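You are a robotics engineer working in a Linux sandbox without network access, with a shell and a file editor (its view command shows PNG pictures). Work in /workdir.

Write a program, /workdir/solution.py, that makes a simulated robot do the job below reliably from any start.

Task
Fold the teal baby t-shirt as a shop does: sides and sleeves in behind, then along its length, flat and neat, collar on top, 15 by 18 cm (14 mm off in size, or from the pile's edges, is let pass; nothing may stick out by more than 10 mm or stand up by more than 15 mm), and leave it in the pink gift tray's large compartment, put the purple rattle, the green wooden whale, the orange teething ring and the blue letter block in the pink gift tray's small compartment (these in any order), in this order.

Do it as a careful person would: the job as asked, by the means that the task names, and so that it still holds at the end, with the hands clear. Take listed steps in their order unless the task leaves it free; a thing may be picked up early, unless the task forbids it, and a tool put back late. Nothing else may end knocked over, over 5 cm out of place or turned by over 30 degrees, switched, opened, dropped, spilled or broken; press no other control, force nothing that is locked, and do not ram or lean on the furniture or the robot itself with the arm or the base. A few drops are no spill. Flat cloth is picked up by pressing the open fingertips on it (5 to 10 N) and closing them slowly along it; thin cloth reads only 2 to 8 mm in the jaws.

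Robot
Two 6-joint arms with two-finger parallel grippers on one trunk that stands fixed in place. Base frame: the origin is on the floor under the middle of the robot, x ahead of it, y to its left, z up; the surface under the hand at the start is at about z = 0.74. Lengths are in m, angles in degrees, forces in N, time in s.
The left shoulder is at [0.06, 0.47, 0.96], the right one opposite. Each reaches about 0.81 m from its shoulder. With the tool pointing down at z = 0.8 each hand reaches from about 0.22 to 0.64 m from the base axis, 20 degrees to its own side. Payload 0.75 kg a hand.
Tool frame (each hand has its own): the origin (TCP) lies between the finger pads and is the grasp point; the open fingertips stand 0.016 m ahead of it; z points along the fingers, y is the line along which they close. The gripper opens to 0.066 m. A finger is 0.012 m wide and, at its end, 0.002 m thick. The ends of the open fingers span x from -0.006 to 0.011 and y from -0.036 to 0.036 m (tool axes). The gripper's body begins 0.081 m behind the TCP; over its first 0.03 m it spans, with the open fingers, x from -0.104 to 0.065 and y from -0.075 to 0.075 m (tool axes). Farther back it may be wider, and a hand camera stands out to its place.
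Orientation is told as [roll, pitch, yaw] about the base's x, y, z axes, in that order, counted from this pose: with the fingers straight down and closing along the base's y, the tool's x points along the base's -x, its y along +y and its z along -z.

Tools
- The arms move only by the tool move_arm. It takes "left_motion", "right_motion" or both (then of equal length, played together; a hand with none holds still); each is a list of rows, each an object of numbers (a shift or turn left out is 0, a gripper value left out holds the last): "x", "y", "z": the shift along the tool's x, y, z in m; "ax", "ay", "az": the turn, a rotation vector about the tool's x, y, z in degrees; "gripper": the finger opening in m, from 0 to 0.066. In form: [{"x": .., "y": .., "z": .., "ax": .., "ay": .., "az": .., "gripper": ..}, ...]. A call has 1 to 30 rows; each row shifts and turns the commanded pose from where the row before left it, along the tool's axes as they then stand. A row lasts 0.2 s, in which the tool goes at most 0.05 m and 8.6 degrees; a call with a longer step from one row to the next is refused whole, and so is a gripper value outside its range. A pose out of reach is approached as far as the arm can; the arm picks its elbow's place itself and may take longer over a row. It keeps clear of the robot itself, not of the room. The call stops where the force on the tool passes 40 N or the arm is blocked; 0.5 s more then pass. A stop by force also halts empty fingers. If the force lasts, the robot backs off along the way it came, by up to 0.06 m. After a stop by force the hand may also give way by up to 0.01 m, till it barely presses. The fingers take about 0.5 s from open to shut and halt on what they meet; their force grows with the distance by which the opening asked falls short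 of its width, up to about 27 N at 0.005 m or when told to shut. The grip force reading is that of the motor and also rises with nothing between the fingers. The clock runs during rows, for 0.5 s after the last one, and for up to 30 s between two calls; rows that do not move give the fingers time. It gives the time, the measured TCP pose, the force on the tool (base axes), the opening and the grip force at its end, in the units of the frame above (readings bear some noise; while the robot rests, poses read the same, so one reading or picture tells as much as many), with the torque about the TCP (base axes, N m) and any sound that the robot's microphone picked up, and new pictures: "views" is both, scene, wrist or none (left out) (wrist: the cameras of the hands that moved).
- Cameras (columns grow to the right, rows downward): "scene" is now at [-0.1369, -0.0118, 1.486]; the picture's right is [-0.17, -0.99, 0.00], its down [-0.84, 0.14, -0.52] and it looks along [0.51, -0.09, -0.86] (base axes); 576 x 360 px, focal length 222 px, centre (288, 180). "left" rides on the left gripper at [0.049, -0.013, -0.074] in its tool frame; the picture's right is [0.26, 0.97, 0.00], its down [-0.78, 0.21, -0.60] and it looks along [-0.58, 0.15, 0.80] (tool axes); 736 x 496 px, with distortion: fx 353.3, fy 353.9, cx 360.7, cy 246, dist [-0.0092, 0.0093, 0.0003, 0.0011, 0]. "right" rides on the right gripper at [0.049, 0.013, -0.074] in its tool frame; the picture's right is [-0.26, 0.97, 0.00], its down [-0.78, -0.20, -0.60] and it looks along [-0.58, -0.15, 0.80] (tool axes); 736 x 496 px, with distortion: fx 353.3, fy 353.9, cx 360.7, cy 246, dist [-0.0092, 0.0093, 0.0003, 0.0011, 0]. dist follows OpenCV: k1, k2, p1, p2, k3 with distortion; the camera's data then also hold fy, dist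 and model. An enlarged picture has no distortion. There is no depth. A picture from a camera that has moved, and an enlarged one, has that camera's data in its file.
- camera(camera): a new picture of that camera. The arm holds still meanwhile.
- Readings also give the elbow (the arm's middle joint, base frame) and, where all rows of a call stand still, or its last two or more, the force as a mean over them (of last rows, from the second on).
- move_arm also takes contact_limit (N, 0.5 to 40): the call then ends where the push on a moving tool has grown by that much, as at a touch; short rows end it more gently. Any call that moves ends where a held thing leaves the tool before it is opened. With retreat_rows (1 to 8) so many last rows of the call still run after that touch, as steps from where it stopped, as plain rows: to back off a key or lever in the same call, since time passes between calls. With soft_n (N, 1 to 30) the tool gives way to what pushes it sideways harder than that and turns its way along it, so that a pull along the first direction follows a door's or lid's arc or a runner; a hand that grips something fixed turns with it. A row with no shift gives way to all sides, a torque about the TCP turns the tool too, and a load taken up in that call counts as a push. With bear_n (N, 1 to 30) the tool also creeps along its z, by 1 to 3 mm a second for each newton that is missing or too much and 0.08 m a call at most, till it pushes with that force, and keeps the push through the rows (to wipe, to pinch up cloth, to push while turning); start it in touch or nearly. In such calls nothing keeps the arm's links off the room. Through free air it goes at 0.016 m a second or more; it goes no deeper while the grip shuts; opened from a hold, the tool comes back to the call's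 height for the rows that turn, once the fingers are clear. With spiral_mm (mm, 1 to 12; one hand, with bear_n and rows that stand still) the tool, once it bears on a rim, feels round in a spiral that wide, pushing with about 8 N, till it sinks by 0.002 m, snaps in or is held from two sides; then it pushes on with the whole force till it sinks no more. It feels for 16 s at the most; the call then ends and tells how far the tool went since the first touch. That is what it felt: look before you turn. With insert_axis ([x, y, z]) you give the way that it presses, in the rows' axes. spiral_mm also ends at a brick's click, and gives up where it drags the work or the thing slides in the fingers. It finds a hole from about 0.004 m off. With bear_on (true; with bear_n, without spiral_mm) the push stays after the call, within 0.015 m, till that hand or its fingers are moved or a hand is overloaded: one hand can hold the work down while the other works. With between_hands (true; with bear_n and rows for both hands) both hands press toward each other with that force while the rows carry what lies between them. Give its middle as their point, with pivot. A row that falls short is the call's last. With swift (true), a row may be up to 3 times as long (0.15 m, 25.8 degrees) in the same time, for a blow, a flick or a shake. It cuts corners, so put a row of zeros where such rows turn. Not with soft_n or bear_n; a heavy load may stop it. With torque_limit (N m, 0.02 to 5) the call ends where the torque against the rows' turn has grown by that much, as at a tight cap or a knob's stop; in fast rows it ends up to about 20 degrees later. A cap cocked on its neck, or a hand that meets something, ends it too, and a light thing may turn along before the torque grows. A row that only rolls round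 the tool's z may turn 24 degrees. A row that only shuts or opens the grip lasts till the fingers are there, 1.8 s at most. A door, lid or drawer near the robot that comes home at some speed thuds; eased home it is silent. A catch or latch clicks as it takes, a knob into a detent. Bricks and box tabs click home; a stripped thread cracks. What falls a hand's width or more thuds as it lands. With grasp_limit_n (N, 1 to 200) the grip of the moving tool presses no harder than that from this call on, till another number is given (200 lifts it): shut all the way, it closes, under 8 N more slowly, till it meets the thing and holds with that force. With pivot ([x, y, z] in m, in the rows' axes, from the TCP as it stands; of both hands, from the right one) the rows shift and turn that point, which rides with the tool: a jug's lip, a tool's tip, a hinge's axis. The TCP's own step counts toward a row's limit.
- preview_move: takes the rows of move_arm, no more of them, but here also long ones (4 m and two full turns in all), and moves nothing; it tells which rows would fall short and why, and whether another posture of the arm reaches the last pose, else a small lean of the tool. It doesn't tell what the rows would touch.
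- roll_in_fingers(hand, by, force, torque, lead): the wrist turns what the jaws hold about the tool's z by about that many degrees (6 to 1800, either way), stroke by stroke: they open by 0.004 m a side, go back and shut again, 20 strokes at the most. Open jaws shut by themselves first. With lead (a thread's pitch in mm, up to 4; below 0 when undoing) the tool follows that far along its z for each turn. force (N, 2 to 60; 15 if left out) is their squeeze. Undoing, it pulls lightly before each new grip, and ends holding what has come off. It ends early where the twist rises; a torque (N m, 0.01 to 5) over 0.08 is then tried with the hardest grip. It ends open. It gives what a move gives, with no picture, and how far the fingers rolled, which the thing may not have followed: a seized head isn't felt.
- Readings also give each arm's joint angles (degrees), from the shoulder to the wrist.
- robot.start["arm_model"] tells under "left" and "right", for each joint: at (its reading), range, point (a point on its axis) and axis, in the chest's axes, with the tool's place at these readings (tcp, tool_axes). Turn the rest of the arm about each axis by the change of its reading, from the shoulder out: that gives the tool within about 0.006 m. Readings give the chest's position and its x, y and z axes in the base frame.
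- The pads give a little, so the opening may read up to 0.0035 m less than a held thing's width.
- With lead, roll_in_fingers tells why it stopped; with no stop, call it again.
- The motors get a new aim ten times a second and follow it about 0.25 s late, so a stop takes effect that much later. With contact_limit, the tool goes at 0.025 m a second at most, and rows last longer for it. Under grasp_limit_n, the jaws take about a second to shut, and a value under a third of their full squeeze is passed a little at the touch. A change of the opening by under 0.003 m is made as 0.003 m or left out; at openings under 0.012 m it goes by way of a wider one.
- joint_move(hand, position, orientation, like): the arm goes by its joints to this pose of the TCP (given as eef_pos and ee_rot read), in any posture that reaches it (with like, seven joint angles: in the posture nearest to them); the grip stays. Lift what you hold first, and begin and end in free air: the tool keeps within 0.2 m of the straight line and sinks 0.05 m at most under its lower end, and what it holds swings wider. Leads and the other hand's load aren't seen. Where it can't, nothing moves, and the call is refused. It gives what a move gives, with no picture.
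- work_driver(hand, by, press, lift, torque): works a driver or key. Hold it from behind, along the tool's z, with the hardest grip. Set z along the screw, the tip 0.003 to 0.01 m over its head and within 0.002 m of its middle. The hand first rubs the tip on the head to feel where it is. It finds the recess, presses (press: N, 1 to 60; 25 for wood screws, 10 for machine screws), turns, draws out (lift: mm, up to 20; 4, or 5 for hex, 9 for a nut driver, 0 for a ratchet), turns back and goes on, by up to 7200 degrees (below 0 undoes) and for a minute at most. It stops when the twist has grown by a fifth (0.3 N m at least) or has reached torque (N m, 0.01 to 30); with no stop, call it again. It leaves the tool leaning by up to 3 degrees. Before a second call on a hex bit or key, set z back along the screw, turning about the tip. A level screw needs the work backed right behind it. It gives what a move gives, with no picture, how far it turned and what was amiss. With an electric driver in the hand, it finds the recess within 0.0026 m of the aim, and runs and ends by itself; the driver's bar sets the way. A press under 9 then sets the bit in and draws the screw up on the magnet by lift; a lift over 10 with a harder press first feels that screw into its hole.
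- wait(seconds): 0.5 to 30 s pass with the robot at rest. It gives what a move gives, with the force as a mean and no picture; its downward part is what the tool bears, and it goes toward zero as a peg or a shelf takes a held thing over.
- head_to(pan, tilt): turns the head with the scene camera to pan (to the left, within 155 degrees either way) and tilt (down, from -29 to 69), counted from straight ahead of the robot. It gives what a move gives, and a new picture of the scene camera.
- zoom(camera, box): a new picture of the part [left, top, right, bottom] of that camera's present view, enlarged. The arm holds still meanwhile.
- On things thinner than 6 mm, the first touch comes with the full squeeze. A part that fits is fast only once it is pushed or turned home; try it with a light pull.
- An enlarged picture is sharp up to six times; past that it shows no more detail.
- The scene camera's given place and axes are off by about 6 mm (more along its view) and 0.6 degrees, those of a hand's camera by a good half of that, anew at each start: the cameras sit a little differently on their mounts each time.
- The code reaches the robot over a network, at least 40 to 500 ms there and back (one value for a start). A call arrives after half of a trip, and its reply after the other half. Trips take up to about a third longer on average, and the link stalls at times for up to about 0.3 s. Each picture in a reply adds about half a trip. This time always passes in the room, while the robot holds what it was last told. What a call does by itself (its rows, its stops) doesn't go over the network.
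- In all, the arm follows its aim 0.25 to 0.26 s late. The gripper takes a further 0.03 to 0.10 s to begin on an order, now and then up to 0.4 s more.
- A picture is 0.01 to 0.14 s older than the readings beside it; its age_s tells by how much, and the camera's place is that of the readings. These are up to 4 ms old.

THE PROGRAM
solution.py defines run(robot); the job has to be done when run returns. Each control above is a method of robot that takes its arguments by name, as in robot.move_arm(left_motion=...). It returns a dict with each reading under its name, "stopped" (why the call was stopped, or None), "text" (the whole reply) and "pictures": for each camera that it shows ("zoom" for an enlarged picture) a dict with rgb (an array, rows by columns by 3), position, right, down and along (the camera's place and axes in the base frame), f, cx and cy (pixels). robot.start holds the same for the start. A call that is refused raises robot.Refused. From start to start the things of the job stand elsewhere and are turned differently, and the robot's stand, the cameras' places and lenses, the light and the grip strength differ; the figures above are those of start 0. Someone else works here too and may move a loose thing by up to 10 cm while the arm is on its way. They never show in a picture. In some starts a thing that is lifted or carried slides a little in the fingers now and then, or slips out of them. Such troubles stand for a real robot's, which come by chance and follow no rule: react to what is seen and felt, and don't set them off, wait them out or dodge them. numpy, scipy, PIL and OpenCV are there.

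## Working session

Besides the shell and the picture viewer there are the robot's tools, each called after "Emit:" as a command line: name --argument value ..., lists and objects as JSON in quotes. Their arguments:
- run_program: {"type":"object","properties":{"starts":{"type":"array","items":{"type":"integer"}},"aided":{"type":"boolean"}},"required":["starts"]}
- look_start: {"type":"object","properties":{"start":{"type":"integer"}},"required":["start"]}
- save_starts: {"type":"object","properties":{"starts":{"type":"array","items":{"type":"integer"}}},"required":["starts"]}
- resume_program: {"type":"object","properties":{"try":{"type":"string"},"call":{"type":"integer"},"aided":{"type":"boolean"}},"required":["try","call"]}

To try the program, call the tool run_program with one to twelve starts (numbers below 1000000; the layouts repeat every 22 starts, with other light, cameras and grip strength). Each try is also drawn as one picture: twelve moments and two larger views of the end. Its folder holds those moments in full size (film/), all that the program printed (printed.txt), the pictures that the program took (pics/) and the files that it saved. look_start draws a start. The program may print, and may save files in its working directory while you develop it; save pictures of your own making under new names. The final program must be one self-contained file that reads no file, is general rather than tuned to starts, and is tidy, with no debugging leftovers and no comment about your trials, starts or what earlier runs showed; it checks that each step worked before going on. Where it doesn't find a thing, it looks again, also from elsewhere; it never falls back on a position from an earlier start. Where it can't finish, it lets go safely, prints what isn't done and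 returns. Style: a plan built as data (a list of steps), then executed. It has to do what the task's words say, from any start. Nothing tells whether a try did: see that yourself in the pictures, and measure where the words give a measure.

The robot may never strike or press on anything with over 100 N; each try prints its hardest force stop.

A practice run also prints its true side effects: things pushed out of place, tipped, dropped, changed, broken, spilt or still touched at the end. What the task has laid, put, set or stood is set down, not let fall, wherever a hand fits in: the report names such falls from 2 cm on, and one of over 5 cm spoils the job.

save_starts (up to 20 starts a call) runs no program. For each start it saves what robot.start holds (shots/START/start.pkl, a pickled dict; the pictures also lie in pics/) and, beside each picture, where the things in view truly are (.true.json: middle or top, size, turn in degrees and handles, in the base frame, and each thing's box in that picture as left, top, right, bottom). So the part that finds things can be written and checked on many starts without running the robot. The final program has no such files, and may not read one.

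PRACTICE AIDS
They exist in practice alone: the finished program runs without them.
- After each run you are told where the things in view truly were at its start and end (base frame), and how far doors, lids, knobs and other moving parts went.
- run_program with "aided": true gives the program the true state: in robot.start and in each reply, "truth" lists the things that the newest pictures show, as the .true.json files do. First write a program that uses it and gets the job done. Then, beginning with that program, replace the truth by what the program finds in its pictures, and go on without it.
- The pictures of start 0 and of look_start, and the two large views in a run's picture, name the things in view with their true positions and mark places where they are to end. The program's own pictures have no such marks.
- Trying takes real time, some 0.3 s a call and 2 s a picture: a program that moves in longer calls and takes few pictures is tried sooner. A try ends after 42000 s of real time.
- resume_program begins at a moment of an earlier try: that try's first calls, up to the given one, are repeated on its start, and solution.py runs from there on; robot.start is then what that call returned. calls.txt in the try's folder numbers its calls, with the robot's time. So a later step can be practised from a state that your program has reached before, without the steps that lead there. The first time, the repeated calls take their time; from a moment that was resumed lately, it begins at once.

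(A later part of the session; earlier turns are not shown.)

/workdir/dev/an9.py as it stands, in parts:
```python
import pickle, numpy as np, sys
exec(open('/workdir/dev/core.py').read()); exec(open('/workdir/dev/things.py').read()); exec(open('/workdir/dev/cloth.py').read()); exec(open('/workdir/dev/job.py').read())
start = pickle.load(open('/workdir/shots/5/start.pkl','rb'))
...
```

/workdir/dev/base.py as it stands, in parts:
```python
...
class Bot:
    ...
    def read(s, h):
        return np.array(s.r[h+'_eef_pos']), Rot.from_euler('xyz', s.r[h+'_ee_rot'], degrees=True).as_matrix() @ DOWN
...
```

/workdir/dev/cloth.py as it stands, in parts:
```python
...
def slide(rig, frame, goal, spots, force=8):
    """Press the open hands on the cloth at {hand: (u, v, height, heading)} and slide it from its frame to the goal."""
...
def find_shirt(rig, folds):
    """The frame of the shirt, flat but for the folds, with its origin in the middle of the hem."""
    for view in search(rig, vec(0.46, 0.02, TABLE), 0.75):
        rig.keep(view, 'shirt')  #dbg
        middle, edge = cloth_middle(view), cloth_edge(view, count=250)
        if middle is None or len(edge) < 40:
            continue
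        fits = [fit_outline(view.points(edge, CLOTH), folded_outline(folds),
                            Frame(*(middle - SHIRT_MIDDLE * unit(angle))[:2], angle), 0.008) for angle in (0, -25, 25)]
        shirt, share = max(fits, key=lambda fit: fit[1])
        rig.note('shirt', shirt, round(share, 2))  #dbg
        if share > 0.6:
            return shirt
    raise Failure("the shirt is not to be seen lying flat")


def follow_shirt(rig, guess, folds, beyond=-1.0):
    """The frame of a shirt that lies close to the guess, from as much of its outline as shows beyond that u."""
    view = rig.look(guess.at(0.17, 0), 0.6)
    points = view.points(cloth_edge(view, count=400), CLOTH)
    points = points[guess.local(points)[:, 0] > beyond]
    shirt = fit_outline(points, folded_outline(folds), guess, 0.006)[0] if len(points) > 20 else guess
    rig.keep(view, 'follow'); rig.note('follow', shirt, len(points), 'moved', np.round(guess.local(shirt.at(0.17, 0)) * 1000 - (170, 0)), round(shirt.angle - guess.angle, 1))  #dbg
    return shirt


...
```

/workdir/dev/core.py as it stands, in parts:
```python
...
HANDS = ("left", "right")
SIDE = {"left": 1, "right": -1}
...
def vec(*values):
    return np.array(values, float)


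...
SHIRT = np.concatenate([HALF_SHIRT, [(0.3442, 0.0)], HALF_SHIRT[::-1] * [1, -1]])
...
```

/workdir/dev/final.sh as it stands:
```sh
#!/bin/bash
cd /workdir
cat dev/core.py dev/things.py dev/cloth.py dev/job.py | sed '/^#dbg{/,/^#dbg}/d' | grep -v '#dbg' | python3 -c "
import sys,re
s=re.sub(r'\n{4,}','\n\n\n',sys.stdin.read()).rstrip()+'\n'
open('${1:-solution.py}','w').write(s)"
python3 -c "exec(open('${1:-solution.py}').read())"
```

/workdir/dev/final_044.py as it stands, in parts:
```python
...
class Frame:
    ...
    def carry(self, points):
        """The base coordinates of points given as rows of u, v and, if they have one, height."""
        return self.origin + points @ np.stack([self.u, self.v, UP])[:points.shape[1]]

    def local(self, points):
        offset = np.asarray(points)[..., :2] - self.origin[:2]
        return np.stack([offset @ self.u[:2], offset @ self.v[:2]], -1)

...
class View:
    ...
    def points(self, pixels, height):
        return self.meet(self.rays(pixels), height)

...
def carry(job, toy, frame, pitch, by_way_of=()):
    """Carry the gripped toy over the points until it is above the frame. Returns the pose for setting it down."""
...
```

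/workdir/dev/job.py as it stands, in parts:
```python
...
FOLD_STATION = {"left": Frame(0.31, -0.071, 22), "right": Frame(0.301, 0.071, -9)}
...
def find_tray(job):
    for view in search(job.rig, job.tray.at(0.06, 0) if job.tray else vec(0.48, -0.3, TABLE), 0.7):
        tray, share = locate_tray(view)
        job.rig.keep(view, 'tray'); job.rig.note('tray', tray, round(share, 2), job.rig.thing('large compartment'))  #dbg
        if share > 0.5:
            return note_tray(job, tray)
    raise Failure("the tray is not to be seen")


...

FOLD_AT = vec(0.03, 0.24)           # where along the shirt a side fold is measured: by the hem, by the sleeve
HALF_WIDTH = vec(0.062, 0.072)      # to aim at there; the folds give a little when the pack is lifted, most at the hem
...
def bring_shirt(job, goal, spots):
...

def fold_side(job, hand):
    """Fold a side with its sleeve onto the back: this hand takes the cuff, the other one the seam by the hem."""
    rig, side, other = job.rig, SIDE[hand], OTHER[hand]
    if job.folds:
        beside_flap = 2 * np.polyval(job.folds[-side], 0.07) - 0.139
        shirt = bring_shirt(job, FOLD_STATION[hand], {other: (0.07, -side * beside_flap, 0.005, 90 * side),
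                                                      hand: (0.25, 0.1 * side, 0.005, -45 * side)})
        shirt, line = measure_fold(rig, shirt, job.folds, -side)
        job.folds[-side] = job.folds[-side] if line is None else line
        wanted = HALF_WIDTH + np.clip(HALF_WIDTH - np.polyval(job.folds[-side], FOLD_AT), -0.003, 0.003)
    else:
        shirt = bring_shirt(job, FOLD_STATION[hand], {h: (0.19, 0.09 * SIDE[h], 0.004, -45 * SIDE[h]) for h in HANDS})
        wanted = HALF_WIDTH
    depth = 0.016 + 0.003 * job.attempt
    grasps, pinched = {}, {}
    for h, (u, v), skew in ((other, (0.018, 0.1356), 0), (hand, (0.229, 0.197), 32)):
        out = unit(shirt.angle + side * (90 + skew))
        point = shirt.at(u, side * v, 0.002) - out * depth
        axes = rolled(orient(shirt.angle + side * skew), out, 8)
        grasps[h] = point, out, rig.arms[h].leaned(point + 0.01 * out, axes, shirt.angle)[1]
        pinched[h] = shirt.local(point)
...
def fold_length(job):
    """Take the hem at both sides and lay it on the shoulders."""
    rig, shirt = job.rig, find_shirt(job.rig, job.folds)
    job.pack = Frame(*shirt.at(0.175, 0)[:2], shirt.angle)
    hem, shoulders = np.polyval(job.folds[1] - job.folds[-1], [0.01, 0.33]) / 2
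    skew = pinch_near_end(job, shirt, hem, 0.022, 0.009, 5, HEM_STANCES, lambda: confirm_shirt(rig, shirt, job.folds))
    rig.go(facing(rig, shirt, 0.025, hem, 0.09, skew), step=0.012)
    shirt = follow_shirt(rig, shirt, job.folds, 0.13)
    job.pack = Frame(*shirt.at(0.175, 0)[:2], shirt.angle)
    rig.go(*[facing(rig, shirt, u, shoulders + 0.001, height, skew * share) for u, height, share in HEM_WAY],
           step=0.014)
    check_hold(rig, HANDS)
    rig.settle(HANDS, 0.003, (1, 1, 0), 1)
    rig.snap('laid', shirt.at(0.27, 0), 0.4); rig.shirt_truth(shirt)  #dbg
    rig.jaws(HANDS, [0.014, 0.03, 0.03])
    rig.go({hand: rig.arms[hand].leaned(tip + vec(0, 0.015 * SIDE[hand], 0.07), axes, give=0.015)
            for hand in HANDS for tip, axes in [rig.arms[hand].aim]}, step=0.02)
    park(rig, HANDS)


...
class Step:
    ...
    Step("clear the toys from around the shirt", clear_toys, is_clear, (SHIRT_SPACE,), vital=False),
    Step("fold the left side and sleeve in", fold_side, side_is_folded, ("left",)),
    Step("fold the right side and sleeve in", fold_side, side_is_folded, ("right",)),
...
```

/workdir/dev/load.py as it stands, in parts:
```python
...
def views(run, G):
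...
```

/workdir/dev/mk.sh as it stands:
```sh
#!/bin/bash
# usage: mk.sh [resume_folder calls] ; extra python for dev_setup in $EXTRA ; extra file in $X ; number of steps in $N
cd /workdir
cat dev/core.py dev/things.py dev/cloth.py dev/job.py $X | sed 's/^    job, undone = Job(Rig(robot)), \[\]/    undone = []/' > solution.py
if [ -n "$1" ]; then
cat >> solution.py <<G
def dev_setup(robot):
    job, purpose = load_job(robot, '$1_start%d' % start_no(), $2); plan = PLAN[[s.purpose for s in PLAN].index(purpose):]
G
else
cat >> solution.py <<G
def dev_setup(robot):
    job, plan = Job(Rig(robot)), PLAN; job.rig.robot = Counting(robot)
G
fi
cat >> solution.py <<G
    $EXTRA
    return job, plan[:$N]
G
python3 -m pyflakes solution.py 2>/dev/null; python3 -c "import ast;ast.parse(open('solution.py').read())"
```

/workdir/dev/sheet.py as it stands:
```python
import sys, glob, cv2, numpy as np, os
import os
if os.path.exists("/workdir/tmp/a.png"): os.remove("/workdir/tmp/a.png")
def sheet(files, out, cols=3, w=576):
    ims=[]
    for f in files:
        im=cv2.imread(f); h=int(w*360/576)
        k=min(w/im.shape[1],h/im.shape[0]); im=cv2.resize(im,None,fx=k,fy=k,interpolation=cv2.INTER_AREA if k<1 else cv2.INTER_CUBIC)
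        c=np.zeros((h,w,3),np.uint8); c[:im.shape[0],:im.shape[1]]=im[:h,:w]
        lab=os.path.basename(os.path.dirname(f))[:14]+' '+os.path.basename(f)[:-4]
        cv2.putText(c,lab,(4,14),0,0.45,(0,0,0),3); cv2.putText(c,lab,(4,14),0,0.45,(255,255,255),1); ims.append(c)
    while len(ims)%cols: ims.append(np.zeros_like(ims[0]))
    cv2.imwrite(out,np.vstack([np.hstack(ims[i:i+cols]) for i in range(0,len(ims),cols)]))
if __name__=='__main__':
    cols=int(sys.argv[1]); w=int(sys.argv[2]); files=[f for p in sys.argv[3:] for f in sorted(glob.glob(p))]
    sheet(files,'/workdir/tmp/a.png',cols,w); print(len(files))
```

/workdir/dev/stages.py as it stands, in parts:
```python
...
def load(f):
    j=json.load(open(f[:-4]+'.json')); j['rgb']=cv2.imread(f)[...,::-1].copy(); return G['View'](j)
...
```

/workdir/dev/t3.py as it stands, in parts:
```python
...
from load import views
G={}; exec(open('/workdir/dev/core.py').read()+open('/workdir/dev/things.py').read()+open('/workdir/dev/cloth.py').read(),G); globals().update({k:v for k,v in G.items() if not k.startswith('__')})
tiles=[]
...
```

```bash
cd /workdir && cat > dev/an21.py <<'E'
import sys, glob, json, cv2, numpy as np
sys.path.insert(0,'/workdir/dev'); from load import views
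G={}; exec(open('/workdir/dev/final_044.py').read(),G); Frame=G['Frame']; S=G['SHIRT']
def halves(w,guess):
    P=w.points(G['cloth_edge'](w,count=400),0.744)
    sh,share=G['fit_outline'](P,S,guess,0.008); u=sh.local(P)[:,0]
    lo=G['fit_outline'](P[u<0.11],S,sh,0.006); up=G['fit_outline'](P[u>0.19],S,sh,0.006)
    c=up[0].local(lo[0].carry(np.array([(0,0.1356),(0,-0.1356)])))-[(0,0.1356),(0,-0.1356)]
    return 'share %.2f lo %.2f up %.2f origin %.1f ang %.1f corners'%(share,lo[1],up[1],1000*np.linalg.norm(lo[0].origin-up[0].origin),lo[0].angle-up[0].angle), np.round(c*1000).astype(int).tolist()
goal=G['FOLD_STATION']['left']
for run in sorted(glob.glob('runs/037*')+glob.glob('runs/041*')+glob.glob('runs/045*')):
    vs=views(run,G); k=next(i for i,v in enumerate(vs) if v.tag=='follow'); w=[v for v in vs[:k] if v.tag=='shirt'][-1]
    print(run[5:],*halves(w,goal))
place,axes=w.place-w.given[0], w.axes@w.given[1].T
for n in ('082','101','120','134'):
    f='runs/044_start27166/pics/%s_zoom.png'%n; j=json.load(open(f[:-4]+'.json')); j['rgb']=cv2.imread(f)[...,::-1].copy(); v=G['View'](j); v.place=v.place+place; v.axes=axes@v.axes
    print(n,*halves(v,goal))
E
python3 dev/an21.py
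```

```text
037_start200 share 1.00 lo 1.00 up 1.00 origin 5.7 ang 1.0 corners [[2, -4], [7, -4]]
037_start201 share 1.00 lo 1.00 up 1.00 origin 7.0 ang 1.1 corners [[3, -4], [8, -4]]
037_start203 share 1.00 lo 1.00 up 1.00 origin 5.0 ang -0.1 corners [[5, 0], [5, 0]]
037_start204 share 1.00 lo 1.00 up 1.00 origin 5.6 ang 1.0 corners [[2, -3], [7, -3]]
037_start205 share 1.00 lo 1.00 up 1.00 origin 5.1 ang 0.8 corners [[2, -3], [6, -3]]
037_start206 share 1.00 lo 1.00 up 1.00 origin 5.6 ang -0.3 corners [[6, 2], [5, 2]]
037_start209 share 1.00 lo 1.00 up 1.00 origin 3.9 ang 1.1 corners [[1, -2], [6, -2]]
037_start212 share 1.00 lo 1.00 up 1.00 origin 4.9 ang 1.3 corners [[1, -2], [8, -2]]
041_start222 share 0.98 lo 1.00 up 1.00 origin 6.7 ang 1.2 corners [[2, -5], [7, -5]]
041_start224 share 1.00 lo 1.00 up 1.00 origin 6.1 ang 1.6 corners [[-1, -5], [7, -5]]
041_start227 share 1.00 lo 1.00 up 1.00 origin 4.7 ang 1.0 corners [[1, -3], [6, -3]]
041_start229 share 1.00 lo 1.00 up 1.00 origin 7.6 ang 1.9 corners [[0, -6], [9, -6]]
041_start230 share 1.00 lo 1.00 up 1.00 origin 5.9 ang -0.6 corners [[7, 1], [4, 1]]
041_start232 share 1.00 lo 1.00 up 1.00 origin 4.4 ang -0.0 corners [[4, 2], [4, 2]]
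041_start233 share 0.93 lo 1.00 up 1.00 origin 10.4 ang 2.4 corners [[0, -9], [12, -8]]
041_start235 share 1.00 lo 1.00 up 1.00 origin 6.3 ang -0.7 corners [[8, 2], [4, 2]]
045_start27166 share 1.00 lo 1.00 up 1.00 origin 6.1 ang -0.5 corners [[7, 0], [5, 0]]
082 share 0.73 lo 1.00 up 0.90 origin 25.9 ang -3.8 corners [[31, 13], [14, 13]]
101 share 0.72 lo 1.00 up 0.84 origin 19.9 ang -1.9 corners [[23, 6], [14, 6]]
120 share 0.71 lo 1.00 up 0.82 origin 18.0 ang -1.2 corners [[21, 4], [15, 4]]
134 share 0.71 lo 1.00 up 0.84 origin 18.8 ang -1.9 corners [[22, 6], [13, 6]]
```

```bash
cd /workdir && cp dev/job.py dev/job_044.py && cp dev/cloth.py dev/cloth_044.py && sed -n 664,730p dev/job.py && python3 - <<'E'
import re
p='/workdir/dev/cloth.py'; s=open(p).read()
s=s.replace('''def follow_shirt(rig, guess, folds, beyond=-1.0):
    """The frame of a shirt that lies close to the guess, from as much of its outline as shows beyond that u."""''','''def follow_shirt(rig, guess, folds, span=(-1.0, 1.0)):
    """The frame of a shirt that lies close to the guess, from as much of its outline as shows in this span of u."""''')
s=s.replace('''    points = points[guess.local(points)[:, 0] > beyond]
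''','''    u = guess.local(points)[:, 0]
    points = points[(u > span[0]) & (u < span[1])]
''')
s=s.replace('''        if share > 0.6:
            return shirt''','''        if share > 0.5:
            return shirt''')
open(p,'w').write(s)
p='/workdir/dev/job.py'; s=open(p).read()
s=s.replace("follow_shirt(rig, shirt, job.folds, 0.13)","follow_shirt(rig, shirt, job.folds, (0.13, 1))")
s=s.replace('''        shirt = bring_shirt(job, FOLD_STATION[hand], {h: (0.19, 0.09 * SIDE[h], 0.004, -45 * SIDE[h]) for h in HANDS})
''','''        shirt = bring_shirt(job, FOLD_STATION[hand], flat_spots(SHIRT_WAIST))
''')
s=s.replace('''def fold_side(job, hand):''','''def flat_spots(u):
    return {hand: (u, 0.09 * SIDE[hand], 0.004, -45 * SIDE[hand]) for hand in HANDS}


def halves(job):
    """The flat shirt's frame as its hem shows it and as its shoulders do. A ridge between them sets the two apart."""
    return [follow_shirt(job.rig, job.shirt, {}, span) for span in ((-1, 0.11), (SHIRT_WAIST, 1))]


def is_smooth(job):
    hem, shoulders = halves(job)
    return shoulders.local(hem.carry(SHIRT[[0, -1]]))[:, 0].max() < 0.012


def spread_out(job, hand):
    """Slide the flat shirt to where this side is folded. If that pushes a ridge into it, draw the hem back."""
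    bring_shirt(job, FOLD_STATION[hand], flat_spots(SHIRT_WAIST))
    if not is_smooth(job):
        slide(job.rig, *halves(job), flat_spots(0.075))


def fold_side(job, hand):''')
s=s.replace('''def is_smooth(job):
    hem''','''def is_smooth(job):
    hem''')
s=s.replace('''def spread_out(job, hand):
    """Slide the flat shirt to where this side is folded. If that pushes a ridge into it, draw the hem back."""
    bring_shirt(job, FOLD_STATION[hand],''','''def spread_out(job):
    """Slide the flat shirt to where the first fold is made. If that pushes a ridge into it, draw the hem back."""
    bring_shirt(job, FOLD_STATION["left"],''')
s=s.replace('''FOLD_AT = vec(0.03, 0.24) ''','''SHIRT_WAIST = 0.19                  # where along the shirt the hands bear on it to slide it
FOLD_AT = vec(0.03, 0.24) ''')
s=s.replace('''    Step("fold the left side and sleeve in"''','''    Step("spread the shirt out in front of the hands", spread_out, is_smooth, vital=False),
    Step("fold the left side and sleeve in"''')
open(p,'w').write(s)
E
diff dev/job_044.py dev/job.py; diff dev/cloth_044.py dev/cloth.py; ls runs/045_start27166/*.pkl
```

```text
def attempt(job, purpose, action, *arguments):
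    """The action's result, or None if it has failed."""
    try:
        return action(*arguments)
    except (Failure, job.rig.robot.Refused, ValueError, cv2.error) as trouble:
        print(f"Trying to {purpose}: {trouble}")
        job.rig.note('FAILED', repr(trouble))  #dbg
        return None


def carry_out(job, step):
    """Do a step and check it, afresh where it has not worked. Returns whether it is done."""
    for job.attempt in range(ATTEMPTS):
        job.rig.note('STEP', step.purpose, job.attempt); save_job(job, step.purpose)  #dbg
        attempt(job, step.purpose, step.action, job, *step.arguments)
        attempt(job, "take the hands away", let_go, job.rig)
        if attempt(job, "check the step", step.check, job, *step.arguments):
            return True
        print(f"Not yet done: {step.purpose}")
    return False


def run(robot):
    job, undone = Job(Rig(robot)), []
    job, PLAN = dev_setup(robot)  #dbg
    for step in PLAN:
        blocked = any(earlier.vital for earlier in undone) and not step.always
        if blocked or not carry_out(job, step):
            undone.append(step)
    print("Not done: " + "; ".join(step.purpose for step in undone) if undone else "All steps are done.")
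#dbg{
def save_job(job, purpose):
    rig = job.rig
    F = lambda f: f and (*f.origin[:2], f.angle)
    state = dict(purpose=purpose, reply={k: v for k, v in rig.reply.items() if k not in ('pictures', 'truth')}, arms={h: dict(a.__dict__) for h, a in rig.arms.items()}, scene_errors=rig.scene_errors,
                 folds=job.folds, toys={t.name: F(f) for t, f in job.toys.items()}, frames={k: F(getattr(job, k)) for k in ('shirt', 'pack', 'tray', 'home')}, calls=CALLS[0])
    with open('job.pkl', 'ab') as f: pickle.dump(state, f)
    rig.note('CALL', CALLS[0])
CALLS = [0]
class Counting:
    def __init__(self, robot): self.__dict__['robot'] = robot
    def __getattr__(self, name):
        v = getattr(self.robot, name)
        if name in ('start', 'Refused'): return v
        def call(**kw):
            CALLS[0] += 1
            return v(**kw)
        return call
def load_job(robot, folder, calls):
    with open('/workdir/runs/%s/job.pkl' % folder, 'rb') as f:
        while True:
            st = pickle.load(f)
            if st['calls'] == calls: break
    rig = Rig.__new__(Rig); rig.robot = Counting(robot); rig.reply = st['reply']; rig.scene_errors = st['scene_errors']; CALLS[0] = calls
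    rig.arms = {}
    for h, d in st['arms'].items(): rig.arms[h] = Arm.__new__(Arm); rig.arms[h].shut = False; rig.arms[h].__dict__.update(d)
    rig.t0 = time.time(); rig.count = 0; rig.truth = None; rig.trail = []
    rig.turn_head(0, HEAD_TILT)
    job = Job(rig, 0, (1.0,), st['folds'], {t: Frame(*st['toys'][t.name]) for t in TOYS if t.name in st['toys']}, **{k: f and Frame(*f) for k, f in st['frames'].items()})
    return job, st['purpose'].replace('tuck in what sticks out of the pack', 'square up the pack')
#dbg}
139a140
> SHIRT_WAIST = 0.19                  # where along the shirt the hands bear on it to slide it
160a162,182
> def flat_spots(u):
>     return {hand: (u, 0.09 * SIDE[hand], 0.004, -45 * SIDE[hand]) for hand in HANDS}
> 
> 
> def halves(job):
>     """The flat shirt's frame as its hem shows it and as its shoulders do. A ridge between them sets the two apart."""
>     return [follow_shirt(job.rig, job.shirt, {}, span) for span in ((-1, 0.11), (SHIRT_WAIST, 1))]
> 
> 
> def is_smooth(job):
>     hem, shoulders = halves(job)
>     return shoulders.local(hem.carry(SHIRT[[0, -1]]))[:, 0].max() < 0.012
> 
> 
> def spread_out(job):
>     """Slide the flat shirt to where the first fold is made. If that pushes a ridge into it, draw the hem back."""
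>     bring_shirt(job, FOLD_STATION["left"], flat_spots(SHIRT_WAIST))
>     if not is_smooth(job):
>         slide(job.rig, *halves(job), flat_spots(0.075))
> 
> 
172c194
<         shirt = bring_shirt(job, FOLD_STATION[hand], {h: (0.19, 0.09 * SIDE[h], 0.004, -45 * SIDE[h]) for h in HANDS})
---
>         shirt = bring_shirt(job, FOLD_STATION[hand], flat_spots(SHIRT_WAIST))
242c264
<     shirt = follow_shirt(rig, shirt, job.folds, 0.13)
---
>     shirt = follow_shirt(rig, shirt, job.folds, (0.13, 1))
639a662
>     Step("spread the shirt out in front of the hands", spread_out, is_smooth, vital=False),
162c162
<         if share > 0.6:
---
>         if share > 0.5:
167,168c167,168
< def follow_shirt(rig, guess, folds, beyond=-1.0):
<     """The frame of a shirt that lies close to the guess, from as much of its outline as shows beyond that u."""
---
> def follow_shirt(rig, guess, folds, span=(-1.0, 1.0)):
>     """The frame of a shirt that lies close to the guess, from as much of its outline as shows in this span of u."""
171c171,172
<     points = points[guess.local(points)[:, 0] > beyond]
---
>     u = guess.local(points)[:, 0]
>     points = points[(u > span[0]) & (u < span[1])]
runs/045_start27166/job.pkl
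runs/045_start27166/trace.pkl
runs/045_start27166/views.pkl
```

```bash
cd /workdir && grep -A1 'STEP' runs/045_start27166/log.txt | tail -2; C=$(grep 'CALL' runs/045_start27166/log.txt | tail -1 | awk '{print $3}'); echo $C; X=dev/x0.py N=6 EXTRA='plan = PLAN[3:]; job.rig.reply = robot.start; [setattr(a, "exact", False) or job.rig.synchronise(h) for h, a in job.rig.arms.items()]' dev/mk.sh 045 $C; tail -5 solution.py | cut -c1-200
```

```text
# STEP fold the left side and sleeve in 0
# CALL 58
58

def dev_setup(robot):
    job, purpose = load_job(robot, '045_start%d' % start_no(), 58); plan = PLAN[[s.purpose for s in PLAN].index(purpose):]
    plan = PLAN[3:]; job.rig.reply = robot.start; [setattr(a, "exact", False) or job.rig.synchronise(h) for h, a in job.rig.arms.items()]
    return job, plan[:6]
```

Emit:
resume_program --try "044_start27166" --call 70 --aided true

```text
start 27166: the program ran to its end; ended at 406 s after 233 calls; force stops 0; side effects: none; picture: runs/052_start27166/film.png
truly, at the start (base frame, m): pink gift tray's large compartment top [0.354, -0.32, 0.744], turned -90.0 degrees; teal baby t-shirt middle [0.457, 0.067, 0.742], its own corners (two of the hem, then the upper outer ends) [[0.275, -0.069, 0.742], [0.274, 0.2, 0.744], [0.543, 0.276, 0.743], [0.546, -0.142, 0.743]], the middle of its top edge [0.617, 0.068, 0.742], 100% lying open; purple rattle middle [0.266, 0.363, 0.756], turned -81.0 degrees; pink gift tray's small compartment top [0.521, -0.321, 0.744], turned -90.0 degrees; green wooden whale middle [0.532, 0.34, 0.75], turned -61.0 degrees; orange teething ring middle [0.437, 0.326, 0.748], turned 159.0 degrees; blue letter block middle [0.364, 0.496, 0.758], turned 36.0 degrees; pink gift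 tray middle [0.412, -0.32, 0.765], turned -90.0 degrees
truly, at the end (base frame, m): pink gift tray's large compartment top [0.564, -0.005, 0.744], turned -92.0 degrees; teal baby t-shirt middle [0.583, -0.01, 0.757], its own corners (two of the hem, then the upper outer ends) [[0.51, -0.027, 0.763], [0.508, 0.009, 0.76], [0.57, -0.037, 0.767], [0.568, 0.037, 0.756]], the middle of its top edge [0.495, -0.007, 0.745], 26% lying open; purple rattle middle [0.266, 0.363, 0.756], turned -81.0 degrees; pink gift tray's small compartment top [0.73, -0.01, 0.744], turned -92.0 degrees; green wooden whale middle [0.532, 0.34, 0.75], turned -61.0 degrees; orange teething ring middle [0.437, 0.326, 0.748], turned 159.0 degrees; blue letter block middle [0.364, 0.496, 0.758], turned 36.0 degrees; blue marble box middle [0.29, -0.705, 0.758], turned -85.0 degrees; green puzzle box middle [0.39, -0.705, 0.758], turned -93.0 degrees; orange jacks box middle [0.49, -0.715, 0.755], turned -83.0 degrees; red domino box middle [0.295, -0.825, 0.757], turned -87.0 degrees; yellow crayon box middle [0.395, -0.825, 0.751], turned -94.0 degrees
Trying to fold the left side and sleeve in: the right hand holds no cloth
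Not yet done: fold the left side and sleeve in
All steps are done.
```

```bash
cd /workdir; R=runs/052_start27166; grep -n '^#' $R/log.txt | head -34 | cut -c1-170; sed -n 1,200p $R/log.txt | grep -n -E '^(press|pinch|ease_off|slide)' | head -24 | cut -c1-200; ls $R/*.jpg | head -34 | xargs -n1 basename | tr '\n' ' '
```

```text
3:# STEP spread the shirt out in front of the hands 0
4:# CALL 61
5:# shirt Frame(0.3003, -0.0610, 19.3) 0.73
17:# shirt Frame(0.3029, -0.0653, 20.9) 0.74
18:# follow Frame(0.3199, -0.0553, 18.7) 203 moved [19. -3.] -2.2
19:# follow Frame(0.3059, -0.0732, 22.2) 273 moved [-0. -4.] 1.3
20:# follow Frame(0.3198, -0.0553, 18.7) 203 moved [19. -3.] -2.2
21:# follow Frame(0.3059, -0.0732, 22.2) 273 moved [-0. -4.] 1.3
33:# follow Frame(0.3007, -0.0694, 19.9) 221 moved [-3. -6.] -1.0
34:# follow Frame(0.2963, -0.0748, 20.5) 249 moved [-10.  -8.] -0.4
35:# STEP fold the left side and sleeve in 0
36:# CALL 91
37:# shirt Frame(0.2959, -0.0719, 20.1) 0.96
49:# shirt Frame(0.3048, -0.0770, 22.9) 0.93
53:# follow Frame(0.3030, -0.0724, 21.9) 740 moved [0. 2.] -1.0
57:# FAILED Failure('the right hand holds no cloth')
64:# fold 1 Frame(0.2951, -0.0636, 22.4) 535 (array([0.1195, 0.1645]), array([0.02, 0.31]))
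65:# truth top 0.752 corners [   6 -139] [ 265 -211] [266 198] [  5 124] own [   6 -139    2] [  5 124   3] [266 198   1] [ 265 -211    2] neck [344  -6]
66:# STEP fold the left side and sleeve in 1
67:# CALL 122
68:# shirt Frame(0.2979, -0.0689, 22.8) 0.95
80:# shirt Frame(0.2995, -0.0695, 21.1) 0.93
84:# follow Frame(0.2981, -0.0654, 20.3) 738 moved [0. 2.] -0.8
90:# fold 1 Frame(0.2921, -0.0622, 23.9) 572 (array([0.0681, 0.0707]), array([0.02, 0.31]))
91:# wanted [0.062 0.072] miss [array([-3., -2.]), array([-2., -4.])]
99:# fold 1 Frame(0.2889, -0.0626, 24.1) 459 (array([0.0699, 0.0757]), array([0.02, 0.31]))
100:# truth top 0.765 corners [  10 -142] [ 265 -211] [337  73] [ 5 65] own [  10 -142    2] [13 14 15] [261 -36  23] [ 265 -211    2] neck [345  -5]
101:# STEP fold the right side and sleeve in 0
102:# CALL 157
103:# shirt Frame(0.2894, -0.0620, 24.0) 1.0
115:# shirt Frame(0.3024, 0.0780, -11.1) 1.0
116:# fold 1 Frame(0.3020, 0.0771, -11.2) 478 (array([0.0714, 0.0772]), array([0.02, 0.31]))
120:# follow Frame(0.3023, 0.0747, -10.6) 620 moved [ 1. -1.] 0.6
126:# fold -1 Frame(0.2950, 0.0768, -13.0) 421 (array([0.0701, 0.077 ]), array([0.02, 0.23]))
9:press     w15 t84.2 | l [452  86 744] e[ 4 -3  5] r[0 0 0] F[ 6 -5 10] o65.9 g0 | r [512 -85 745] e[5 0 6] r[ 0  0 -1] F[-10 -10   8] o65.7 g0 
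10:press     w25 t85.3 | l [452  86 744] e[ 7 -6 12] r[0 0 0] F[-3  3 12] o66.0 g0 | r [512 -85 745] e[ 8  4 14] r[ 1 -1 -1] F[ 9  7 14] o65.7 g0 
11:slide     w36 t86.7 | l [453  85 744] e[ 5 -4 12] r[ 0  0 -1] F[-6  6 13] o65.9 g0 | r [517 -81 745] e[ 3  8 15] r[ 0 -1  0] F[ 3  3 15] o65.5 g0 
12:slide     w42 t87.6 | l [454  83 744] e[ 5 -3 12] r[ 0  0 -1] F[-10  10  13] o65.8 g0 | r [519 -81 745] e[-1 12 15] r[ 0 -1  0] F[-11  -7  14] o65.4 g0 
13:ease_off  w53 t89.0 | l [450  87 745] e[ -4   4 -17] r[1 1 0] F[10 -9 -2] o66.0 g0 | r [513 -86 746] e[ -6  -4 -17] r[-1  1  0] F[-3 -3  0] o65.8 g0 
25:press     w76 t102.8 | l [368  55 744] e[ 8 -1  4] r[0 0 3] F[-7 13  7] o66.0 g0 | r [ 426 -120  744] e[ 8 -2  4] r[-1  0 -2] F[ 0 -4  6] o65.6 g0 
26:press     w85 t104.0 | l [369  55 744] e[11 -5 11] r[0 0 3] F[ 4  0 14] o65.8 g0 | r [ 426 -120  744] e[11  1 11] r[ 0  0 -2] F[-2 -5 11] o65.7 g0 
27:slide     w94 t105.3 | l [354  44 744] e[16  0 10] r[0 0 2] F[-4 10 14] o65.6 g0 | r [ 417 -129  744] e[13  4  9] r[ 0 -1 -2] F[ 8  5 10] o65.8 g1 
28:slide     w100 t106.1 | l [350  42 744] e[18  2 10] r[0 0 3] F[-2  9 12] o65.6 g0 | r [ 415 -130  744] e[12  5  9] r[ 0 -1 -1] F[ 7  5 11] o65.8 g0 
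29:ease_off  w111 t107.4 | l [346  45 745] e[ -5   3 -17] r[1 1 0] F[  6 -10  -4] o66.0 g0 | r [ 407 -136  745] e[ -8  -6 -17] r[-1  2  0] F[ 0  2 -4] o65.7 g0 
41:press     w135 t120.9 | l [445  78 744] e[ 4 -2  5] r[0 0 1] F[ 0  2 10] o65.9 g0 | r [510 -94 745] e[ 7 -1  6] r[ 0  0 -1] F[-9 -8  8] o65.6 g0 
42:press     w145 t122.1 | l [446  78 744] e[ 7 -5 12] r[0 0 1] F[-1  3 15] o65.9 g0 | r [510 -94 745] e[10  2 14] r[ 1 -1 -1] F[-6 -7 12] o65.6 g0 
43:slide     w157 t123.3 | l [447  77 744] e[ -1 -11  12] r[ 0  0 -1] F[-3  1 13] o65.9 g0 | r [520 -85 745] e[ 6  4 15] r[ 0 -1 -1] F[ 2  1 13] o65.6 g0 
44:slide     w164 t124.1 | l [449  78 744] e[ -6 -17  12] r[-1  0 -1] F[-10   7  15] o66.0 g0 | r [522 -84 745] e[ 4  6 14] r[ 0  0 -1] F[-10  -8  16] o65.5 g0 
45:ease_off  w175 t125.5 | l [445  84 745] e[ -3   6 -17] r[1 1 0] F[ 7 -6 -2] o66.0 g0 | r [518 -87 746] e[ -4  -3 -17] r[-1  1  0] F[ 9  8 -1] o65.8 g0 
54:press     w196 t139.4 | r [270  53 744] e[1 3 7] r[-1  0  0] F[ -7 -16  12] o24.2 g0 | l [441 192 744] e[ 2 -1  5] r[0 1 0] F[-5  3 12] o25.9 g2 
55:pinch     w257 t146.2 | r [270  57 744] e[1 7 7] r[0 0 0] F[ 2  9 10] o1.2 g26 | l [443 190 744] e[ 4 -3  5] r[0 0 0] F[-5  3  9] o3.3 g6 
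56:ease_off  w266 t147.4 | r [268  50 749] e[ -2  -6 -13] r[-2  1  0] F[ -4 -11   1] o0.0 g21 | l [438 194 746] e[ -6   4 -15] r[1 1 0] F[ 6 -5 -5] o2.9 g5 
72:press     w328 t165.7 | l [438  86 744] e[ 2 -3  5] r[0 0 0] F[-7  8  9] o65.5 g0 | r [509 -79 745] e[3 2 6] r[0 0 0] F[-12 -10   7] o65.9 g0 
73:press     w339 t167.0 | l [439  86 744] e[ 5 -7 12] r[0 0 0] F[-4  5 11] o65.4 g0 | r [509 -79 745] e[ 6  5 15] r[ 1 -1  0] F[ 4  4 14] o65.9 g0 
74:slide     w349 t168.2 | l [449  80 744] e[ 2 -8 12] r[0 0 0] F[-11   9  14] o65.4 g0 | r [516 -81 745] e[ 2  8 14] r[ 0  0 -1] F[ 7  7 14] o65.4 g0 
75:slide     w358 t169.0 | l [451  80 744] e[  0 -10  11] r[0 0 0] F[-11   8  14] o65.5 g0 | r [517 -83 745] e[-1  9 14] r[1 0 0] F[-10  -6  13] o65.5 g0 
76:ease_off  w372 t170.6 | l [447  84 745] e[ -4   5 -17] r[1 1 0] F[ 10 -10  -1] o65.5 g0 | r [513 -87 746] e[ -4  -4 -18] r[-1  1  0] F[13 12 -1] o66.0 g0 
85:press     w393 t184.6 | r [270  59 745] e[2 2 8] r[-1  0  0] F[ -6 -19  11] o26.6 g0 | l [446 194 744] e[ 2 -2  5] r[0 0 0] F[-7  4 13] o28.3 g1 
d001_shirt.jpg d002_shirt.jpg d003_follow.jpg d004_follow.jpg d005_follow.jpg d006_follow.jpg d007_follow.jpg d008_follow.jpg d009_shirt.jpg d010_shirt.jpg d011_follow.jpg d012_press_r.jpg d013_press_l.jpg d014_shut_r.jpg d015_shut_l.jpg d016_fold.jpg d017_shirt.jpg d018_shirt.jpg d019_follow.jpg d020_press_r.jpg d021_press_l.jpg d022_shut_r.jpg d023_shut_l.jpg d024_fold.jpg d025_fold.jpg d026_shirt.jpg d027_shirt.jpg d028_fold.jpg d029_follow.jpg d030_press_l.jpg d031_press_r.jpg d032_shut_l.jpg d033_shut_r.jpg d034_fold.jpg 
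```

```bash
cd /workdir && cp dev/final_044.py solution.py; R=runs/052_start27166; python3 dev/sheet.py 4 470 $R/d002_shirt.jpg $R/d009_shirt.jpg $R/d010_shirt.jpg $R/d011_follow.jpg $R/d012_press_r.jpg $R/d014_shut_r.jpg $R/d016_fold.jpg $R/d018_shirt.jpg $R/d020_press_r.jpg $R/d022_shut_r.jpg $R/d025_fold.jpg $R/d027_shirt.jpg
```

```text
12
```

View /workdir/tmp/a.png

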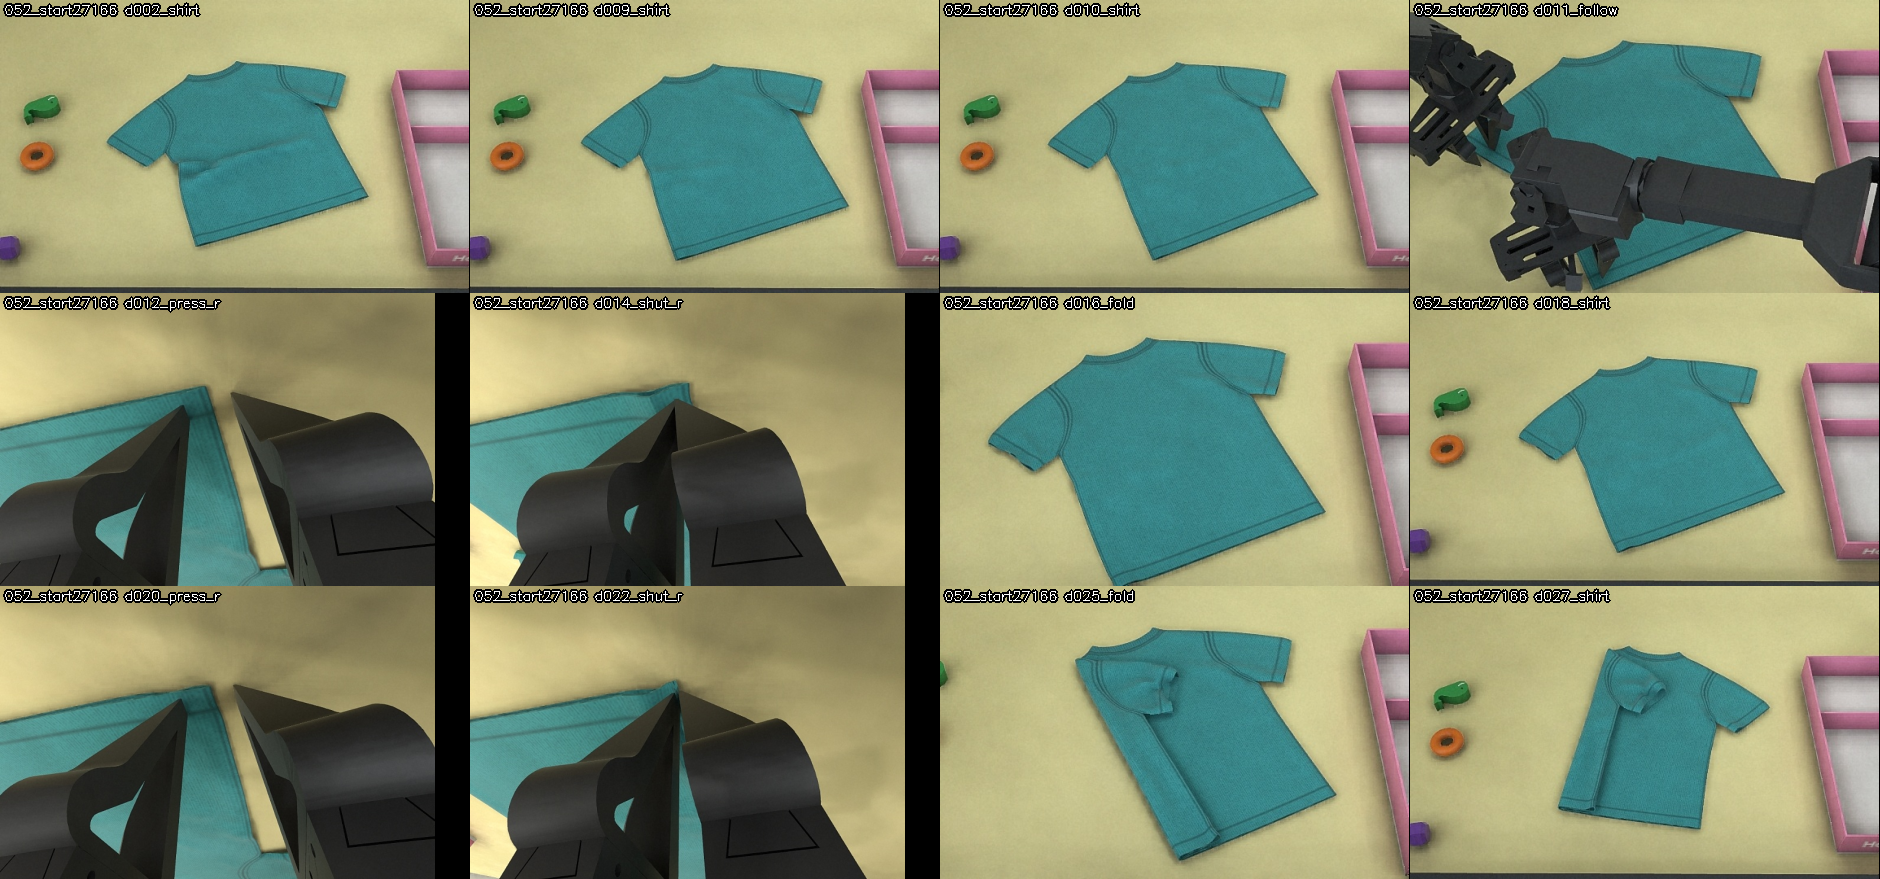

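```bash
cd /workdir && grep '^# truth top' runs/052_start27166/log.txt | tail -1 | cut -c1-170; python3 dev/judge.py 052_start27166; echo; dev/final.sh && cp solution.py dev/final_053.py && diff dev/final_044.py solution.py | grep -c '^[<>]'; python3 -m pyflakes solution.py; grep -n -i -E 'dbg|open\(|pickle|import os|truth' solution.py; awk 'length>120' solution.py | wc -l; python3 -c "print([s%22 for s in (2224,7330,17099,33028,51597,110074,198031,286164,374254,550299,733296,902389)])"
```

```text
# truth top 0.781 corners [ 83 -79] [79 64] [-69  52] [-72 -67] own [-53 -26  23] [-56   9  20] [  8 -35  27] [ 4 39 16] neck [-68  -7]
27166 150x179 343_zoom.png; 
36
0
[2, 4, 5, 6, 7, 8, 9, 10, 12, 13, 14, 15]
python3.13: No module named pyflakes
```

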